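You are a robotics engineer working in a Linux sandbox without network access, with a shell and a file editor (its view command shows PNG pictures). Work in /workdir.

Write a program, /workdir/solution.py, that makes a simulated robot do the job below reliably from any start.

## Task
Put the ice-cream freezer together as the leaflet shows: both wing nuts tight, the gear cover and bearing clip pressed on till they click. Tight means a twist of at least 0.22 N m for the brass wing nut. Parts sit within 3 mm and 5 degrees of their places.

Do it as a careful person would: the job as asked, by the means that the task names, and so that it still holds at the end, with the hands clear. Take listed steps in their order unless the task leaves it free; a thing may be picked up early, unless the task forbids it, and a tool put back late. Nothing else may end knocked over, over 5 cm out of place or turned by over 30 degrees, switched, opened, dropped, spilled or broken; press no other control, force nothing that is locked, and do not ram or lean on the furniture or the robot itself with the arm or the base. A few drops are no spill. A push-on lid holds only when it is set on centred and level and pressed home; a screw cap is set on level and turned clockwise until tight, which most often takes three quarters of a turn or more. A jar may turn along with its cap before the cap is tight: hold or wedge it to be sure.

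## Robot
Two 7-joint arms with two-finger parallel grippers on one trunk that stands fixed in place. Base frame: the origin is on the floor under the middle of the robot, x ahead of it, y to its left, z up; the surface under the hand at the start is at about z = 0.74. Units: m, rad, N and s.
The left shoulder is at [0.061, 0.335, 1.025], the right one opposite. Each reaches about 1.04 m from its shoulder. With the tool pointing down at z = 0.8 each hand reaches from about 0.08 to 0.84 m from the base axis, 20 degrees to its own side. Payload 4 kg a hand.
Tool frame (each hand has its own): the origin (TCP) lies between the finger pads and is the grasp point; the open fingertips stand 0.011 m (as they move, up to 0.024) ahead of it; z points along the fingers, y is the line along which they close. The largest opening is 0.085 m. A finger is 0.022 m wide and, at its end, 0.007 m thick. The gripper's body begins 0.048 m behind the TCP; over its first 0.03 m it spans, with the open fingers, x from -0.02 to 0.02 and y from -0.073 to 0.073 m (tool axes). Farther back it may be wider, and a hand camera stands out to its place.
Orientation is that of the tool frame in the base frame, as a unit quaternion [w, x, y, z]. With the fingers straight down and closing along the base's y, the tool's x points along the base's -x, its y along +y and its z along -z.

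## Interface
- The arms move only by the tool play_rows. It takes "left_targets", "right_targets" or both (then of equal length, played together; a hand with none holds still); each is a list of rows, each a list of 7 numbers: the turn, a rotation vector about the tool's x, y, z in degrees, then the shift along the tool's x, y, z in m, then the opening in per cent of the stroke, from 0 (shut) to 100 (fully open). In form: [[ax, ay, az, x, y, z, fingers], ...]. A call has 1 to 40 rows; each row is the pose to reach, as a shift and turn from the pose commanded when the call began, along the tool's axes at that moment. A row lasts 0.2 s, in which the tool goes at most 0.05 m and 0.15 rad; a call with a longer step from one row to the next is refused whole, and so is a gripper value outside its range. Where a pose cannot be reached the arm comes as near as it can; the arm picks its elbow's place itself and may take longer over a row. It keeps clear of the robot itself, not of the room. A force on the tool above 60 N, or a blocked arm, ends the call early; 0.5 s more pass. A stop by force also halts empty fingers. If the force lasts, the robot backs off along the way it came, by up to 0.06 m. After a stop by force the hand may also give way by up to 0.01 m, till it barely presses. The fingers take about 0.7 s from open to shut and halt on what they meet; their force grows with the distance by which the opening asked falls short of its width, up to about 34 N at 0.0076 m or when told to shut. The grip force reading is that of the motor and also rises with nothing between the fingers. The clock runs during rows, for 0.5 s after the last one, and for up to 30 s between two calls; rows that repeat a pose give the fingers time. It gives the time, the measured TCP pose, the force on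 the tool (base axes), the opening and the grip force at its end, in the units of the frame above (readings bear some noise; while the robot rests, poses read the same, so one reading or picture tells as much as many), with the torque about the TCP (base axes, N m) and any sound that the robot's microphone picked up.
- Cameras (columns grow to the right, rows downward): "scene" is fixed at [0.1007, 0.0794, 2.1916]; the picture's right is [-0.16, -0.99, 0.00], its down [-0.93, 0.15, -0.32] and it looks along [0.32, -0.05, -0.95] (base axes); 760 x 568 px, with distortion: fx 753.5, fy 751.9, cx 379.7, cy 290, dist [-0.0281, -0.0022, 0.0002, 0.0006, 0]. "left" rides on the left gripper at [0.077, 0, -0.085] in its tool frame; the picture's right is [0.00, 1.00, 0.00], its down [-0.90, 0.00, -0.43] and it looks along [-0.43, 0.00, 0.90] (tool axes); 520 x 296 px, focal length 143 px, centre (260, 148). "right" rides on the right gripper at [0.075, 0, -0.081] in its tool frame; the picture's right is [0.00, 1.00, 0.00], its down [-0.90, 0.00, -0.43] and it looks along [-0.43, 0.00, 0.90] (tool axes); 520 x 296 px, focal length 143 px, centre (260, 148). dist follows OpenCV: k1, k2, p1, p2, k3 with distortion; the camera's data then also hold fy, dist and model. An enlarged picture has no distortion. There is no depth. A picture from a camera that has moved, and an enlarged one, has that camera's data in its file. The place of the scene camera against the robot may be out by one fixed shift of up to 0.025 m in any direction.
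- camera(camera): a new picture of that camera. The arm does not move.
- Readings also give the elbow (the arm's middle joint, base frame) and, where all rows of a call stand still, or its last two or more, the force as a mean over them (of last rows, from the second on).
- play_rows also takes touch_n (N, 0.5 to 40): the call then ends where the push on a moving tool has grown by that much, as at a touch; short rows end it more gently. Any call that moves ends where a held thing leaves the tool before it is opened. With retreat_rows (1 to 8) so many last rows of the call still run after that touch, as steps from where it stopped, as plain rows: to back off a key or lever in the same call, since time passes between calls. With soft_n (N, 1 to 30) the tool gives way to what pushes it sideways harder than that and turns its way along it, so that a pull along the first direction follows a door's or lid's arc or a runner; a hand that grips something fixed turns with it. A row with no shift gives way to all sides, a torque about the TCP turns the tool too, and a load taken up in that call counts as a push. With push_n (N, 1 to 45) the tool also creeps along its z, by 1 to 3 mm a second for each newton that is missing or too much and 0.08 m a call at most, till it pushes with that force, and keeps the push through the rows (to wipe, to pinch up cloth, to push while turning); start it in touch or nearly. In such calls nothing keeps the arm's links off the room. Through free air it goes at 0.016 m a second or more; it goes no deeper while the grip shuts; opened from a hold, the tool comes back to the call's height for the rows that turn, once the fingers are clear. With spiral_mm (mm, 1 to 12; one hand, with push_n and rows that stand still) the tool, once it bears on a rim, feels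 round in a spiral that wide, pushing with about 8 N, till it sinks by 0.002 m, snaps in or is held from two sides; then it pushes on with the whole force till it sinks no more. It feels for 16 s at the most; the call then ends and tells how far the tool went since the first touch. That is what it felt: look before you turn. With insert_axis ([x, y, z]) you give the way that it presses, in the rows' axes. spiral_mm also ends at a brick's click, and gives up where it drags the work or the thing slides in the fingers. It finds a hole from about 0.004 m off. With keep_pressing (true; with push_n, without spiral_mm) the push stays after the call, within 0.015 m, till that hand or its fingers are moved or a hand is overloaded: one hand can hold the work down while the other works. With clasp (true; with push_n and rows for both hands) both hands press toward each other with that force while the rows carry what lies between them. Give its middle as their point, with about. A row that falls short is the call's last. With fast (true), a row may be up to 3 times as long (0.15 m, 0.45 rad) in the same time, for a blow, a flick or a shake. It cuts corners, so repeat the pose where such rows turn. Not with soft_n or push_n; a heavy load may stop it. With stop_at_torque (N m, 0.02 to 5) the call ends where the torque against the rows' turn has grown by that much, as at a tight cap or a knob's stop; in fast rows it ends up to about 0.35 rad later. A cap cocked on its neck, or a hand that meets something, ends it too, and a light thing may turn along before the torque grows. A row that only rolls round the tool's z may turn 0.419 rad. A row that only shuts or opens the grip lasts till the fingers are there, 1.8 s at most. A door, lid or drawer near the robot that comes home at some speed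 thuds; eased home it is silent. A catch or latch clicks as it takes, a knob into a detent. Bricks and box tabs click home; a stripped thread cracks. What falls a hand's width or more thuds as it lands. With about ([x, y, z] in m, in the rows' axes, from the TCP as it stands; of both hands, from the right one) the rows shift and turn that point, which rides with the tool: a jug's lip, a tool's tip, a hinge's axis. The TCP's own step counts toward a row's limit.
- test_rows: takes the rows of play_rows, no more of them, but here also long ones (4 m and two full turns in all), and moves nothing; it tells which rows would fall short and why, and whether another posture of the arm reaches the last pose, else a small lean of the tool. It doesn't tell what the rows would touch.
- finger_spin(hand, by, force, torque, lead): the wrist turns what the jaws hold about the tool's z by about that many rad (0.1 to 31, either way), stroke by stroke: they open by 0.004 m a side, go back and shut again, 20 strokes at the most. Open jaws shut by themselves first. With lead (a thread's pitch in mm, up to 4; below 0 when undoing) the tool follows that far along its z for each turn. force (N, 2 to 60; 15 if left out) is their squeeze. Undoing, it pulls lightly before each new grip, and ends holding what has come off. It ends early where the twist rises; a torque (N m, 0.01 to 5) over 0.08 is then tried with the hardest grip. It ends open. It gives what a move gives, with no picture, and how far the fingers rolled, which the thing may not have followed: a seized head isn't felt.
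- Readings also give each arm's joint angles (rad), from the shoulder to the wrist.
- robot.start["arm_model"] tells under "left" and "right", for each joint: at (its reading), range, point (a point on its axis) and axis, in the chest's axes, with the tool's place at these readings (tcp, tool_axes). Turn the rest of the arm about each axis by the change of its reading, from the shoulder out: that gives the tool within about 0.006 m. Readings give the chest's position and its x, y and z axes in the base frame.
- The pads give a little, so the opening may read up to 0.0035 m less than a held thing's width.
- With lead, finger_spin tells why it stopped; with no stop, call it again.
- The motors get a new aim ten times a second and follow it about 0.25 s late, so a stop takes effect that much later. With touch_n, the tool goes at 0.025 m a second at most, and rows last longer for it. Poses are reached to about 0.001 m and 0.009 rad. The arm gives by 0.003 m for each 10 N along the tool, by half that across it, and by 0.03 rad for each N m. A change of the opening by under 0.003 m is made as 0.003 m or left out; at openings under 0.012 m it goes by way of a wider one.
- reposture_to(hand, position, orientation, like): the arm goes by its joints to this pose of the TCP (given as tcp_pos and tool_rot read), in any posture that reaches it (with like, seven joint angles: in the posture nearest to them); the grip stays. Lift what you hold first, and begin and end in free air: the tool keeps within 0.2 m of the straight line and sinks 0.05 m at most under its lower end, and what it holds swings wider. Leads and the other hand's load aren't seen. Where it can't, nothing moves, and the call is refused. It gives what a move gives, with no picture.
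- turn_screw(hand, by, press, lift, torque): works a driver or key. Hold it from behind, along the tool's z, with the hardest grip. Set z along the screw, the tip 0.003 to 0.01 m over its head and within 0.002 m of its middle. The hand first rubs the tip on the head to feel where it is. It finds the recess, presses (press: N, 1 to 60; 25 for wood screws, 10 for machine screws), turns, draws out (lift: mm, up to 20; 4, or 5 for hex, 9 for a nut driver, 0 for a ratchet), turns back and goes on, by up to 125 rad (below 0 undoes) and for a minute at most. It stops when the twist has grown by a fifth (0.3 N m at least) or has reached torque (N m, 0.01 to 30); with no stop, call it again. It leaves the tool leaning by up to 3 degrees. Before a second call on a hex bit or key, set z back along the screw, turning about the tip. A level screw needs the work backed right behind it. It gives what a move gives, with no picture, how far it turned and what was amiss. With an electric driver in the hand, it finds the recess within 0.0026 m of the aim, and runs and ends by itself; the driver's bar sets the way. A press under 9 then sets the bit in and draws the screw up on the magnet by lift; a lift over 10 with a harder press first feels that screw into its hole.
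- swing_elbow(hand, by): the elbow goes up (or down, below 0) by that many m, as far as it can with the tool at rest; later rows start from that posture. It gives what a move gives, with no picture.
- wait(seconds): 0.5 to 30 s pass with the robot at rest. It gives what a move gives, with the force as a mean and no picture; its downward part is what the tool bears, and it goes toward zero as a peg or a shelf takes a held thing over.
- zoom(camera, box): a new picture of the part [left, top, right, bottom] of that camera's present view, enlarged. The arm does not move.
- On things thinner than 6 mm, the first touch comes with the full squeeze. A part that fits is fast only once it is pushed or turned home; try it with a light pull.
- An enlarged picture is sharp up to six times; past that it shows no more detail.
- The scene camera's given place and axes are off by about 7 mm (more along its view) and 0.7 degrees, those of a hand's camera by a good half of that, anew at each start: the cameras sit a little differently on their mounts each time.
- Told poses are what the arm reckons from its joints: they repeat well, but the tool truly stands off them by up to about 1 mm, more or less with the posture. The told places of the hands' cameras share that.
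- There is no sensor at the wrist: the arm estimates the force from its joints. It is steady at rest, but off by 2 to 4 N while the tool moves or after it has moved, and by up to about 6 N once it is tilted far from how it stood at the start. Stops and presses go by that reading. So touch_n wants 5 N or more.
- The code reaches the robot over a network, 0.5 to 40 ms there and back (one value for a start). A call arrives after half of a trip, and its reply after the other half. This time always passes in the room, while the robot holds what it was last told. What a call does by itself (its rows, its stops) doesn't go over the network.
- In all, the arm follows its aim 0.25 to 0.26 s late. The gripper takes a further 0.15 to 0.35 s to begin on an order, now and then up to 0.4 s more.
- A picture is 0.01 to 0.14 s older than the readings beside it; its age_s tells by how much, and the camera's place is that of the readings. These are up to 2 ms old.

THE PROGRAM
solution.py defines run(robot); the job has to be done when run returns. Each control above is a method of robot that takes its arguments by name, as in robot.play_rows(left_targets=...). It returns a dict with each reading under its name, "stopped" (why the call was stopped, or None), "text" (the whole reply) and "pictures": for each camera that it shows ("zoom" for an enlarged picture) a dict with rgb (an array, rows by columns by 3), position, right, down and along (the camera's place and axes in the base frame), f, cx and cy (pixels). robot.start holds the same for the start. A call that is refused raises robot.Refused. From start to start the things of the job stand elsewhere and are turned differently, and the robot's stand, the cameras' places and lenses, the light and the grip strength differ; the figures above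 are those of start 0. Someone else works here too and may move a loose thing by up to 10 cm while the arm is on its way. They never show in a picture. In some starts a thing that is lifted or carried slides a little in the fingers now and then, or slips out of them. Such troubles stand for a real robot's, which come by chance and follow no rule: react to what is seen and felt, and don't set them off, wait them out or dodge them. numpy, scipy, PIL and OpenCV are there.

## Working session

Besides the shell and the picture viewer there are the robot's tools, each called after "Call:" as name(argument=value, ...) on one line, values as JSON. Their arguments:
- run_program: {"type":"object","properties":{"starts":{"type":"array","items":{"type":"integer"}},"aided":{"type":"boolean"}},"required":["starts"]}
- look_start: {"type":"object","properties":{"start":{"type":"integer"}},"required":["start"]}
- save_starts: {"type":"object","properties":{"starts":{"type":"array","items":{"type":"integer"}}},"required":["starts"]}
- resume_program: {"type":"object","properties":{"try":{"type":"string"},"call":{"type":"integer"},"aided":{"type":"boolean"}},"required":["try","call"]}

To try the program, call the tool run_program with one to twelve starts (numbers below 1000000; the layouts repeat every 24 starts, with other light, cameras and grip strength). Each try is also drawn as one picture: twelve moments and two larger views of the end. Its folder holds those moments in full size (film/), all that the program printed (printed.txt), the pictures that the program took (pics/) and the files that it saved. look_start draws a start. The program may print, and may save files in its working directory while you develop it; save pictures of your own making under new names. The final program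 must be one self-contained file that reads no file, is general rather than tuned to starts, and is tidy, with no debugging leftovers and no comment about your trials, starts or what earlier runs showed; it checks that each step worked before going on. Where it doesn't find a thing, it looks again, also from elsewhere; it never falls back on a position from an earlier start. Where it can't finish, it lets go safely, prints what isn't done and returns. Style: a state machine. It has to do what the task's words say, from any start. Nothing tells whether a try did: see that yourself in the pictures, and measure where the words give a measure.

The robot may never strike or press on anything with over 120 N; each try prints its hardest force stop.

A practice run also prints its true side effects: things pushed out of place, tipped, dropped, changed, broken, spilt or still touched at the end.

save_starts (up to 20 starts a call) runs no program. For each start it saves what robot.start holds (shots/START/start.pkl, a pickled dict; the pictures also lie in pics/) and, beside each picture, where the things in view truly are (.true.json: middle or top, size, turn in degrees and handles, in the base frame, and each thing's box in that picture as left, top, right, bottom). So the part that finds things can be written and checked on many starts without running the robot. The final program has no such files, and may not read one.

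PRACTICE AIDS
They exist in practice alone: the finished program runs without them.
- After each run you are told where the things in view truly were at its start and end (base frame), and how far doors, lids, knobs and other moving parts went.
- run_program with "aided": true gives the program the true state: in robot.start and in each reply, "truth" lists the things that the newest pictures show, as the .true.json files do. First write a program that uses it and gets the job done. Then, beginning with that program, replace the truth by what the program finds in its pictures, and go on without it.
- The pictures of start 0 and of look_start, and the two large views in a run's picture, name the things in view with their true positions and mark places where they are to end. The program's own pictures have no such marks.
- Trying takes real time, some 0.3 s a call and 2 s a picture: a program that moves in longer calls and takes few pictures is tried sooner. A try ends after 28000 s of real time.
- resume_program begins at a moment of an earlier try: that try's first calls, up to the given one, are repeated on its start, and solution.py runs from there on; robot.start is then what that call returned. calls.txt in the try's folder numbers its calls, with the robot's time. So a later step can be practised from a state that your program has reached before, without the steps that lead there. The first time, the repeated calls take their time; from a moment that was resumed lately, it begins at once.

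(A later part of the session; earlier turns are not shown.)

```bash
cd /workdir; ls; wc -l src/*.py; awk 'length>125{print FILENAME": "FNR": "length}' src/*.py; cat build.sh
```

```text
build.sh
dev
pics
runs
shots
solution.py
src
start0
  232 src/a_geometry.py
  287 src/b_parts.py
  150 src/c_vision.py
  234 src/d_arm.py
  124 src/e_search.py
  208 src/f_plan.py
  691 src/g_job.py
 1926 total
src/b_parts.py: 123: 128
src/b_parts.py: 268: 127
src/f_plan.py: 157: 130
src/g_job.py: 108: 127
#!/bin/bash
# build.sh [extra dev files...]  : no args = final program
cd /workdir; cat src/*.py > solution.py; cp solution.py dev/sol.py
for f in "$@"; do cat dev/$f.py >> solution.py; done
python -m pyflakes solution.py 2>/dev/null; python -c "import ast;ast.parse(open('/workdir/solution.py').read())"
```

```bash
cd /workdir; cat src/a_geometry.py src/b_parts.py
```

```text
"""Assembles the hand-cranked ice-cream freezer, step by step as the leaflet shows.

Every part is a small model made of prisms and tubes. The models are fitted to the pictures of the hand cameras, and
they also serve to choose grasps that are within reach and clear of everything else.
Lengths are in mm and angles in degrees; a pose is a 4 x 4 matrix.
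"""
from contextlib import suppress
from dataclasses import dataclass, field, replace
from functools import cached_property, lru_cache
from itertools import product

import cv2
import numpy as np
from numpy.linalg import inv, norm
from scipy.ndimage import distance_transform_edt
from scipy.spatial import ConvexHull
from scipy.spatial.transform import Rotation

TABLE = 740.0


class Trouble(Exception):
    """Something did not go as planned; the text says what."""


# ---------------------------------------------------------------------------------------------------------- geometry

def rigid(rotation, position):
    matrix = np.eye(4)
    matrix[:3, :3], matrix[:3, 3] = rotation, position
    return matrix


def pose(x=0.0, y=0.0, z=0.0, yaw=0.0, pitch=0.0, roll=0.0):
    return rigid(Rotation.from_euler("ZYX", [yaw, pitch, roll], degrees=True).as_matrix(), (x, y, z))


def twist(change):
    """The pose made by a shift (first three numbers) and a rotation vector (last three)."""
    return rigid(Rotation.from_rotvec(change[3:], degrees=True).as_matrix(), change[:3])


def turn_of(matrix):
    return Rotation.from_matrix(matrix[:3, :3]).as_rotvec(degrees=True)


def shifted(matrix, x=0.0, y=0.0, z=0.0):
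    return rigid(np.eye(3), (x, y, z)) @ matrix


def apply(matrix, points):
    return np.asarray(points, float) @ matrix[:3, :3].T + matrix[:3, 3]


def yaw_of(matrix):
    return np.degrees(np.arctan2(matrix[..., 1, 0], matrix[..., 0, 0]))


def upright(matrix):
    return pose(*matrix[:3, 3], yaw=yaw_of(matrix))


def angle_between(a, b):
    return np.degrees(np.arccos(np.clip((a * b).sum(-1) / (norm(a, axis=-1) * norm(b, axis=-1)), -1, 1)))


def wrap(angle, period=360.0):
    return (angle + period / 2) % period - period / 2


def unit(vectors):
    return vectors / (norm(vectors, axis=-1, keepdims=True) + 1e-12)


def along_lines(starts, ends, spacing=1.5, most=30):
    """Points spread along straight lines, with the direction of the line at each."""
    points, tangents = [], []
    for a, b in zip(np.asarray(starts, float), np.asarray(ends, float)):
        count = int(np.clip(norm(b - a) / spacing, 1, most))
        points.append(a + np.outer((np.arange(count) + 1) / (count + 1), b - a))
        tangents.append(np.tile(unit(b - a), (count, 1)))
    return np.concatenate(points), np.concatenate(tangents)


def along_circle(radius, z):
    angles = np.linspace(0, 2 * np.pi, int(np.clip(4 * radius, 20, 120)), endpoint=False)
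    cos, sin = np.cos(angles), np.sin(angles)
    return np.c_[radius * cos, radius * sin, np.full(len(cos), z)], np.c_[-sin, cos, 0 * cos]


def joined(pairs):
    return tuple(np.concatenate(column) for column in zip(*pairs))


def spread(low, high, spacing=5.0):
    return np.linspace(low, high, int(np.ceil(abs(high - low) / spacing)) + 1)


class Prism:
    """A convex outline drawn out from z0 to z1, in the frame `at` of its part."""

    def __init__(self, outline, z0, z1, colour=None, at=np.eye(4), drawn=True):
        outline = np.array(outline, float)
        hull = ConvexHull(outline)
        self.outline, self.z0, self.z1 = outline[hull.vertices], z0, z1
        self.colour, self.at, self.drawn = colour, at, drawn
        self.normals = np.r_[np.c_[hull.equations[:, :2], np.zeros(len(hull.equations))], [[0, 0, 1], [0, 0, -1]]]
        self.offsets = np.r_[-hull.equations[:, 2], z1, -z0]
        self.corners = np.array([(x, y, z) for z in (z0, z1) for x, y in self.outline])

    @cached_property
    def frame_lines(self):
        low, high = np.split(self.corners, 2)
        return along_lines(np.r_[low, high, low], np.r_[np.roll(low, 1, 0), np.roll(high, 1, 0), high])

    def edges(self, eye):
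        return self.frame_lines

    def skin(self):
        rim = np.r_[self.outline, along_lines(self.outline, np.roll(self.outline, 1, 0), 5.0, 99)[0]]
        low, high = self.outline.min(0), self.outline.max(0)
        face = np.array(list(product(spread(low[0], high[0]), spread(low[1], high[1]), (self.z0, self.z1))))
        return np.r_[[(x, y, z) for x, y in rim for z in spread(self.z0, self.z1)], face[self.gap(face) < 1e-6]]

    def gap(self, points):
        return (self.normals @ points.T - self.offsets[:, None]).max(0)

    def hides(self, points, eye, margin):
        room = self.offsets + margin - points @ self.normals.T
        rate = (eye - points) @ self.normals.T
        rate[np.abs(rate) < 1e-9] = 1e-9
        enters = np.where(rate < 0, room / rate, 0).max(1)
        leaves = np.where(rate > 0, room / rate, 1).min(1)
        return np.maximum(enters, 0) < np.minimum(leaves, 1)


def box(x0, x1, y0, y1, z0, z1, colour=None, **options):
    return Prism(list(product((x0, x1), (y0, y1))), z0, z1, colour, **options)


class Tube:
    """A cylinder about the z axis of the frame `at`, hollow if it has a bore."""

    def __init__(self, radius, z0, z1, colour=None, bore=0.0, at=np.eye(4), drawn=True):
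        self.radius, self.bore, self.z0, self.z1 = radius, bore, z0, z1
        self.colour, self.at, self.drawn = colour, at, drawn

    @cached_property
    def rims(self):
        return joined(along_circle(r, z) for r in (self.radius, self.bore) if r for z in (self.z0, self.z1))

    def edges(self, eye):
        half = np.arccos(min(1.0, self.radius / max(np.hypot(eye[0], eye[1]), 1e-6)))
        angles = np.arctan2(eye[1], eye[0]) + np.array([half, -half])
        feet = np.c_[self.radius * np.cos(angles), self.radius * np.sin(angles), [self.z0] * 2]
        return joined([self.rims, along_lines(feet, feet + (0, 0, self.z1 - self.z0))])

    def skin(self):
        rings = set(product({self.radius, self.bore or self.radius}, spread(self.z0, self.z1)))
        rings |= set(product(spread(self.bore, self.radius), (self.z0, self.z1)))
        return np.array([(r * np.cos(a), r * np.sin(a), z) for r, z in rings
                         for a in np.linspace(0, 2 * np.pi, int(1.3 * r) + 4, endpoint=False)])

    def gap(self, points):
        r = np.hypot(points[:, 0], points[:, 1])
        inner = self.bore - r if self.bore else -r - self.radius
        return np.max([r - self.radius, inner, self.z0 - points[:, 2], points[:, 2] - self.z1], axis=0)

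    def hides(self, points, eye, margin):
        ray = eye - points
        rise = np.where(np.abs(ray[:, 2]) < 1e-9, 1e-9, ray[:, 2])
        ends = (np.array([[self.z0 - margin], [self.z1 + margin]]) - points[:, 2]) / rise
        first, last = np.clip(np.sort(ends, axis=0), 0, 1)
        nearest = np.clip(-(points[:, :2] * ray[:, :2]).sum(1) / ((ray[:, :2] ** 2).sum(1) + 1e-12), first, last)
        least, *outer = (norm(points[:, :2] + ray[:, :2] * t[:, None], axis=1) for t in (nearest, first, last))
        return (last > first) & (least < self.radius + margin) & (np.maximum(*outer) > self.bore - margin)


def circle(radius, z, x=0.0, y=0.0):
    points, tangents = along_circle(radius, z)
    return points + (x, y, 0), tangents


def square(half, z, x=0.0):
    corners = np.array([(x + half, half, z), (x - half, half, z), (x - half, -half, z), (x + half, -half, z)])
    return along_lines(corners, np.roll(corners, 1, 0), 1.0)


class Shape:
    """Solids, and marks: further edges that show in a picture."""

    def __init__(self, solids, marks=()):
        self.solids, self.marks = solids, list(marks)
        self.into = [inv(solid.at) for solid in solids]

    @cached_property
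    def points(self):
        return np.concatenate([apply(solid.at, solid.skin()) for solid in self.solids])

    @cached_property
    def middle(self):
        return (self.points.min(0) + self.points.max(0)) / 2

    @cached_property
    def size(self):
        return norm(self.points - self.middle, axis=1).max()

    def resting(self, where):
        """The pose, shifted so that the shape stands on the level z = 0 and is centred over the origin."""
        points = apply(where, self.points)
        return shifted(where, *-(points.min(0) + points.max(0))[:2] / 2, -points[:, 2].min())

    def edges(self, eye):
        """The edges that the shape itself does not hide from an eye."""
        pairs = list(self.marks)
        for solid, into in zip(self.solids, self.into):
            if solid.drawn:
                points, tangents = solid.edges(apply(into, eye))
                pairs.append((apply(solid.at, points), tangents @ solid.at[:3, :3].T))
        points, tangents = joined(pairs)
        seen = ~self.hides(points, eye, -0.15)
        return points[seen], tangents[seen]

    def hides(self, points, eye, margin):
        hidden = np.zeros(len(points), bool)
        for solid, into in zip(self.solids, self.into):
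            hidden |= solid.hides(apply(into, points), apply(into, eye), margin)
        return hidden

    def gap(self, points):
        """About the distance of each point from the shape; below zero inside it."""
        return np.min([solid.gap(apply(into, points)) for solid, into in zip(self.solids, self.into)], axis=0)


# ------------------------------------------------------------------------------------------------------------- parts

STUD = 99.1             # the studs' distance from the tub's axis
BEARING = 97.0          # the outer bearing's distance from the frame's axis
NUT_ON, NUT_HOME = 167.0, 159.3     # a nut's height where it meets the thread, and where it bears on the frame
PITCH = 1.25
FREE_TURN = 2150.0      # how far a nut runs down its thread before it begins to bear
HALF_TURN = pose(yaw=180)
ALONG_X = pose(pitch=90)
UPRIGHT_XZ = pose(roll=90)


def both_sides(make):
    return [item for at in (np.eye(4), HALF_TURN) for item in make(at)]


def ends_shape(half_width, x0, x1, z):
    """The studs, and the outline of something flat about each of them."""
    corners = np.array([(x0, half_width, z), (x1, half_width, z), (x1, -half_width, z), (x0, -half_width, z)])
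    return Shape(both_sides(lambda at: [Tube(3.9, 125, 175, "steel", at=at @ pose(STUD))]),
                 both_sides(lambda at: [along_lines(apply(at, corners[:3]), apply(at, corners[1:]))]))


def tub_shape():
    solids = [Tube(87.8, 0, 125, "wood", 78.1, drawn=False), Tube(80, 0, 12, "wood", drawn=False)]
    solids += both_sides(lambda at: [box(87, 115.6, -16.7, 16.7, 100, 125, "steel", at=at, drawn=False)])
    return Shape(solids + EARS.solids, [circle(87.8, 125), circle(78.1, 125), circle(53, 22)] + EARS.marks)


def dasher_shape():
    solids = [box(-41, 41, -5, 5, 0, 4.5, "steel"), box(-5, 5, -41, 41, 0, 4.5, "steel"), Tube(6, 4.5, 134, "steel"),
              box(-4, 4, -4, 4, 134, 158.3, "steel"), box(-27, 27, -5.6, 5.6, 85.5, 91.5, "steel")]
    solids += both_sides(lambda at: [box(18, 24, -3, 3, 91.5, 106.8, "steel", at=at)] + [
        box(-1.2, 1.2, 0, 35, -7.5, 7.5, "steel", at=at @ pose(z=z, pitch=25)) for z in (28, 60)])
    return Shape(solids, [square(2.5, 160), square(1.8, 108, 21), square(1.8, 108, -21)])


def frame_shape():
    solids = [box(-114, 114, -14.8, 14.8, 0, 8.3, "blue"), Tube(33, 0, 40, "blue", 30), Tube(33, 0, 8, "blue", drawn=False),
              box(-8, 8, 31, 88, 0, 8.4, "blue")]
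    solids += both_sides(lambda at: [box(31, 71.6, -5.8, 5.8, 8.3, 18, "blue", at=at)])
    for y0, y1 in ((38, 48), (88, 106)):
        solids += [box(-11.8, 11.8, y0, y1, 0, 23.6, "blue"), box(5.3, 11.8, y0, y1, 23.6, 36, "blue"),
                   box(-11.8, -5.3, y0, y1, 23.6, 36, "blue")]
    return Shape(solids, [circle(4.55, 8.3, STUD), circle(4.55, 8.3, -STUD), circle(7, 8)])


def nut_shape():
    wing = [(10.2, 0.9), (21, 12.8), (20.4, 21.4), (14.5, 21.4), (6, 11.3)]
    wings = both_sides(lambda at: [Prism(wing, -1.75, 1.75, "brass", at @ UPRIGHT_XZ)])
    return Shape([Tube(10, 0, 10.2, "brass")] + wings, [circle(8, 12.1), circle(4.4, 12.1)])


def crank_shape():
    return Shape([Tube(8, -17.2, 17.2, "steel", at=ALONG_X), Tube(5, -38, 51.4, "steel", at=ALONG_X),
                  Tube(10, -46, -38, "brass", at=ALONG_X), box(51.4, 56.4, -61, 7, -6.3, 6.3, "steel"),
                  Tube(10.5, 58, 108, "red", at=pose(y=-54.2) @ ALONG_X)])


@dataclass(eq=False)
class Grip:
    """A way to hold a part: the fingertips' middle and the hand's headings, in the part's frame."""
    tips: tuple
    headings: tuple
    width: float
    play: float = 16.0          # how much wider the fingers stand before they close
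    lean: float = 30.0
    cost: float = 0.0
    toe: float = 0.0            # how far a leaning hand may move aside, to bring its lower corner to the part
    axial: bool = False         # whether the hand comes in along its fingers, instead of straight down


@dataclass(eq=False)
class Fall:
    """A way in which a dropped part can come to lie. Its grips are in the level frame, whose x runs along the part."""
    rest: np.ndarray
    grips: list
    righting: tuple = ()        # the turns about the level y that help it to its feet; if none, it changes hands


@dataclass(eq=False)
class Kind:
    name: str
    shape: Shape
    count: int = 1
    symmetry: int = 1           # how often the part looks the same in a full turn; 0 if it is round
    grips: list = field(default_factory=list)
    rest: np.ndarray = field(default_factory=lambda: np.eye(4))     # how it lies on the table at the start
    falls: list = field(default_factory=list)

    @property
    def lies(self):
        """The ways in which it can lie on the table; None stands for the way in which it lies at the start."""
        return self.falls if self is SCRAPER else [None, *self.falls]


ALL_ROUND = tuple(range(0, 360, 15))
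ACROSS_Y, ACROSS_X = (0, 180), (90, 270)
SHUT = Grip((0, 0, 3), ALL_ROUND, 0, 0, 45)     # the fingers as they push something over the table


def wall_grips(radius, z, width, play):
    return [Grip(tuple(apply(pose(yaw=a), (radius, 0, z))), (a + 90, a - 90), width, play) for a in ALL_ROUND]


# What shows how the tub is turned: at first, with the spacers on, and with the frame on.
EARS = ends_shape(16.7, 90, 115.6, 125)
POSTS = Shape(EARS.solids, [circle(16, 151, STUD), circle(16, 151, -STUD)])
BRIDGE = ends_shape(14.8, 50, 114, 159.3)

TUB = Kind("tub", tub_shape(), symmetry=2,
           grips=wall_grips(83, 92, 11, 20) + [Grip((x, 0, 117), ACROSS_Y, 33.4, 9, 10, 2) for x in (103, -103)])
CAN = Kind("cream cylinder", Shape([Tube(46, 0, 125, "steel", 43), Tube(46, 0, 3, "steel", drawn=False)]), symmetry=0,
           grips=wall_grips(44, 99, 4, 17))
DASHER = Kind("dasher", dasher_shape(), symmetry=2, grips=[Grip((0, 0, 112), ALL_ROUND, 12)])
STAND = Kind("drying stand", Shape([box(-50, 50, -35, 35, 0, 10, "wood"), box(-8, 8, -8, 8, 10, 86, "wood"),
                                    box(-36, 36, -5.6, 5.6, 86, 92, "wood")]
                                   + both_sides(lambda at: [box(28, 34, -3, 3, 92, 107, "wood", at=at)])), symmetry=2)
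SCRAPER = Kind("scraper", Shape([Tube(7.5, -18, 0, "steel"), box(7, 19.4, -2.9, 2.9, -91.5, 0, "steel")],
                                [square(3.3, 0)]), count=2,
               grips=[Grip(tuple(apply(pose(yaw=a), (1 if abs(a) < 10 else -4, 0, -13))), (a, a + 180), 14, 9, cost=abs(a) / 10)
                      for a in (0, -5, 5, -12, 12, -25, 25)])
LID = Kind("lid", Shape([Tube(48, 6, 10, "steel"), Tube(13.9, 10, 20, "steel", 6.7), Tube(42, 0, 6, "steel", drawn=False)]),
           symmetry=0, grips=[Grip((0, 0, 11.5), ALL_ROUND, 27, lean=30, toe=5)])
SPACER = Kind("spacer", Shape([Tube(16, 0, 26, "black", 5.8)]), count=2, symmetry=0,
              grips=[Grip((0, 0, 6), ALL_ROUND, 31)])
FRAME = Kind("gear frame", frame_shape(),
             grips=[Grip((0, 0, 20), (a + 90, a - 90), 65, cost=abs(a) / 10) for a in range(-45, 46, 15)])
NUT = Kind("wing nut", nut_shape(), count=2, symmetry=2,
           grips=[Grip((0, 0, 5), ACROSS_X, 42, 14, 40),
                  Grip((0, 0, 2), tuple(a + b for a in ACROSS_Y for b in (-20, 0, 20)), 19.5, 12, 40, 2, toe=6)])
GEAR = Kind("crown gear", Shape([Tube(26, 0, 5.7, "brass"), Tube(8.9, 5.7, 22, "brass")], [square(4.6, 22)]), symmetry=4,
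            grips=[Grip((0, 0, 10.5), ALL_ROUND, 17, 9, lean=35, toe=5)])
CRANK = Kind("crank", crank_shape(), grips=[Grip((0, 0, -6), ACROSS_Y, 16)], rest=pose(z=9.8, pitch=2, roll=-5.8))
COVER = Kind("gear cover", Shape([Tube(36.5, 0, 8.5, "blue"), Tube(33.5, 8.5, 10.5, "blue"), Tube(8.9, 16, 27.2, "brass"),
                                  Tube(20, 10.5, 14.5, "blue", drawn=False)], [circle(7, 29.3)]),
             symmetry=0, grips=[Grip((0, 0, 16.5), ALL_ROUND, 17.5, lean=35, toe=5)])
CLIP = Kind("bearing clip", Shape([box(-15.8, 15.8, -8.85, 8.85, 12.6, 19.7, "black")] + both_sides(
    lambda at: [box(12.5, 15.8, -8.85, 8.85, 0, 12.6, "black", at=at)])), symmetry=2,
            grips=[Grip((0, 0, 6), ACROSS_X, 32, 14, 45, toe=3), Grip((0, 0, 6), ACROSS_Y, 17.7, 14, 45, 2)])

ON_STAND = [at @ pose(31, z=110.4, pitch=4) for at in (np.eye(4), HALF_TURN)]


def tipped(kind, pitch, spin, righting, *grips):
    """A part that is turned about its axis by `spin` and then tipped over by `pitch`."""
    return Fall(kind.shape.resting(pose(pitch=pitch) @ pose(yaw=spin)), grips, righting)


def across(width, x=0.0, y=0.0, z=1.5, **options):
    return Grip((x, y, z), ACROSS_Y, width, 14, 45, **options)


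def endwise(width, y=0.0):
    return Grip((0, y, 1.5), ACROSS_X, width, 14, 45)


CAN.falls = [tipped(CAN, 90, 0, (-80,), *(across(7, 49, y, 25, axial=True) for y in (42, -42)))]
DASHER.falls = [tipped(DASHER, pitch, spin, (-80,), across(12, 46, z=5)) for pitch, spin in ((96, 45), (96, -45), (99, 0))]
SCRAPER.falls = [Fall(pose(z=z, pitch=pitch) @ pose(yaw=spin) @ pose(-x, z=66),
                      [Grip((along, 0, 1.5), ACROSS_Y, width, 14, cost=abs(along) / 10) for along in (0, 12, -12)])
                 for z, pitch, spin, x, width in ((4.3, -90, 104, 13.2, 13), (4.3, -90, -104, 13.2, 13),
                                                  (5, -78.8, 0, 7, 5.8), (0, -90, 180, 19.4, 5.8))]
SPACER.falls = [tipped(SPACER, 90, 0, (-70, 70), across(31, z=4), endwise(25))]
NUT.falls = [tipped(NUT, 90, 90, (-70,), across(42, 5, toe=7)), tipped(NUT, 121, 90, (-85,), across(42, 7, toe=7)),
             tipped(NUT, 180, 90, (-30, 30), across(42, toe=7), endwise(19.5))]
CLIP.falls = [tipped(CLIP, 90, 90, (-70,), across(32, 1), endwise(19.7, 10), endwise(19.7, -10)),
              tipped(CLIP, 90, 0, (-70,), across(17.7, 6, z=6), endwise(19.7)),
              tipped(CLIP, 180, 90, (-70, 70), across(32), endwise(17.7))]


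@dataclass(eq=False)
class Step:
    """One step of the leaflet. Places and spots are in the frame of the part that takes the new one."""
    kind: Kind
    base: Kind
    places: list                # each place is a list of poses that are all right
    entries: tuple              # the heights above its place at which the part begins to fit into something
    spots: tuple = ()           # where to look at the base; if empty, at the entry of the place
    window: float = 60.0
    rests: tuple = (np.eye(4),)     # how the part may settle once it is let go, from its place
    clicks: bool = False        # whether it has to be pressed home from there
    asides: dict = field(default_factory=dict)      # how far the part keeps aside at an entry, along its own x


def turned(place, yaws):
    return [place @ pose(yaw=a) for a in yaws]


def on_studs(z, yaws):
    return [turned(pose(x, z=z), yaws) for x in (STUD, -STUD)]


STEPS = [
    Step(CAN, TUB, [turned(pose(z=12), ALL_ROUND)], (12,), [(0, 0, 23)], 190),
    Step(DASHER, CAN, [turned(pose(z=4), ACROSS_Y)], (122,), [(0, 0, 125)], 120),
    Step(SCRAPER, DASHER, [[at @ pose(21.4, z=109.7)] for at in (np.eye(4), HALF_TURN)], (105, 75, 17), [(0, 0, 108)], 80,
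         asides={105: -4, 75: 2.5}),        # the blade keeps in from the cylinder's rim, and out from the crossbar
    Step(LID, CAN, [turned(pose(z=119), ALL_ROUND)], (35, 6), [(0, 0, 125)], 120),
    Step(SPACER, TUB, on_studs(125, ALL_ROUND), (50, 33)),
    Step(FRAME, TUB, [[pose(z=151)]], (24, 7), [(STUD, 0, 175), (-STUD, 0, 175)], rests=(np.eye(4), pose(z=2.7, roll=-10))),
    Step(NUT, TUB, on_studs(NUT_ON, ALL_ROUND), (8,)),
    Step(GEAR, DASHER, [turned(pose(z=143), range(0, 360, 90))], (17,), [(0, 0, 160)], 45),
    Step(CRANK, FRAME, [[pose(0, 67, 29, yaw=90)]], (10,), [(0, 60, 36)], 130, rests=(pose(roll=90),)),
    Step(COVER, FRAME, [turned(pose(z=37), ALL_ROUND)], (3,), [(0, 0, 40)], 100, clicks=True),
    Step(CLIP, FRAME, [turned(pose(0, BEARING, 25.3), ACROSS_Y)], (11,), [(0, BEARING, 36)], 60, clicks=True),
]


class Thing:
    """A part in the room. It rides on its anchor, which is another thing, an arm or nothing."""

    def __init__(self, kind, where, anchor=None, fall=None):
        self.kind, self.shape, self.anchor, self.local = kind, kind.shape, anchor, None
        self.fall, self.done, self.screwed = fall, False, 0.0
        self.pose = where

    @property
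    def rest(self):
        """How it lies in its level frame."""
        return np.eye(4) if isinstance(self.anchor, Thing) else (self.fall or self.kind).rest

    @property
    def symmetry(self):
        return 1 if self.fall else self.kind.symmetry

    @property
    def pose(self):
        return self.local if self.anchor is None else self.anchor.pose @ self.local

    @pose.setter
    def pose(self, where):
        self.local = where if self.anchor is None else inv(self.anchor.pose) @ where

    def ride_on(self, anchor):
        where = self.pose
        self.anchor = anchor
        self.pose = where

    @property
    def middle(self):
        return apply(self.pose, self.shape.middle)

    @property
    def points(self):
        return apply(self.pose, self.shape.points)


# -------------------------------------------------------------------------------------------------------------- hand

STROKE = 85.0
DOWN = pose(roll=180)           # the tool points down, with its camera on the +x side
CAMERA = np.array([77.0, 0.0, -85.0])


def advance(width):
    """How far the fingers have moved ahead on closing to this width."""
    return np.sqrt(57.15 ** 2 - (width / 2 - 6.28) ** 2) - 44.2


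@lru_cache(maxsize=None)
def hand_shape(width, closing_to=None, with_wrist=False):
    half, tip = width / 2, 11 + advance(width)
    end = tip if closing_to is None else 11 + advance(closing_to)
    inner = [(half + 1, tip - 38), (half + 13, tip - 38), (38, -66), (38, -105), (7, -105), (7, -48)]
    outer = [(half + 13, tip - 41), (half + 33, tip - 49), (63 + width / 8, -66 - width / 4), (56, -78 - width / 5), (30, -80)]
    across = pose(yaw=90, roll=90)
    solids = both_sides(lambda at: [box(-11.3, 11.3, half, half + 7, tip - 38, end, at=at),
                                    box(-7.5, 7.5, half + 7, half + 13, tip - 38, end - 7, at=at),
                                    Prism(inner, -19.5, 19.5, at=at @ across), Prism(outer, -13.5, 13.5, at=at @ across)])
    solids.append(box(-19.5, 19.5, -7, 7, -105, -48))
    if with_wrist:
        solids += [Tube(40, -150, -103), Tube(48, -330, -150), box(-55, 0, -18, 18, -121, -84),
                   box(35, 100, -18, 18, -125, -76), box(0, 80, -50, 50, -200, -124)]
    return Shape(solids)


def finger_edges(width):
    """The edges of the finger pads as the hand's own camera sees them, in the tool frame."""
    half, ahead, starts, ends = width / 2, advance(width), [], []
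    for side in (1, -1):
        corners = [(12.6, side * (half + y), ahead + z) for y, z in ((0.74, -28.2), (0.74, 5.1), (5.8, 5.1), (5.8, -28.2))]
        starts += corners + [(-10.5, side * half, ahead - 24), (-7, side * half, ahead + 10.2)]
        ends += corners[1:] + corners[:1] + [(-10.5, side * half, ahead + 7), (7, side * half, ahead + 10.2)]
    return along_lines(starts, ends, 1.0)
```

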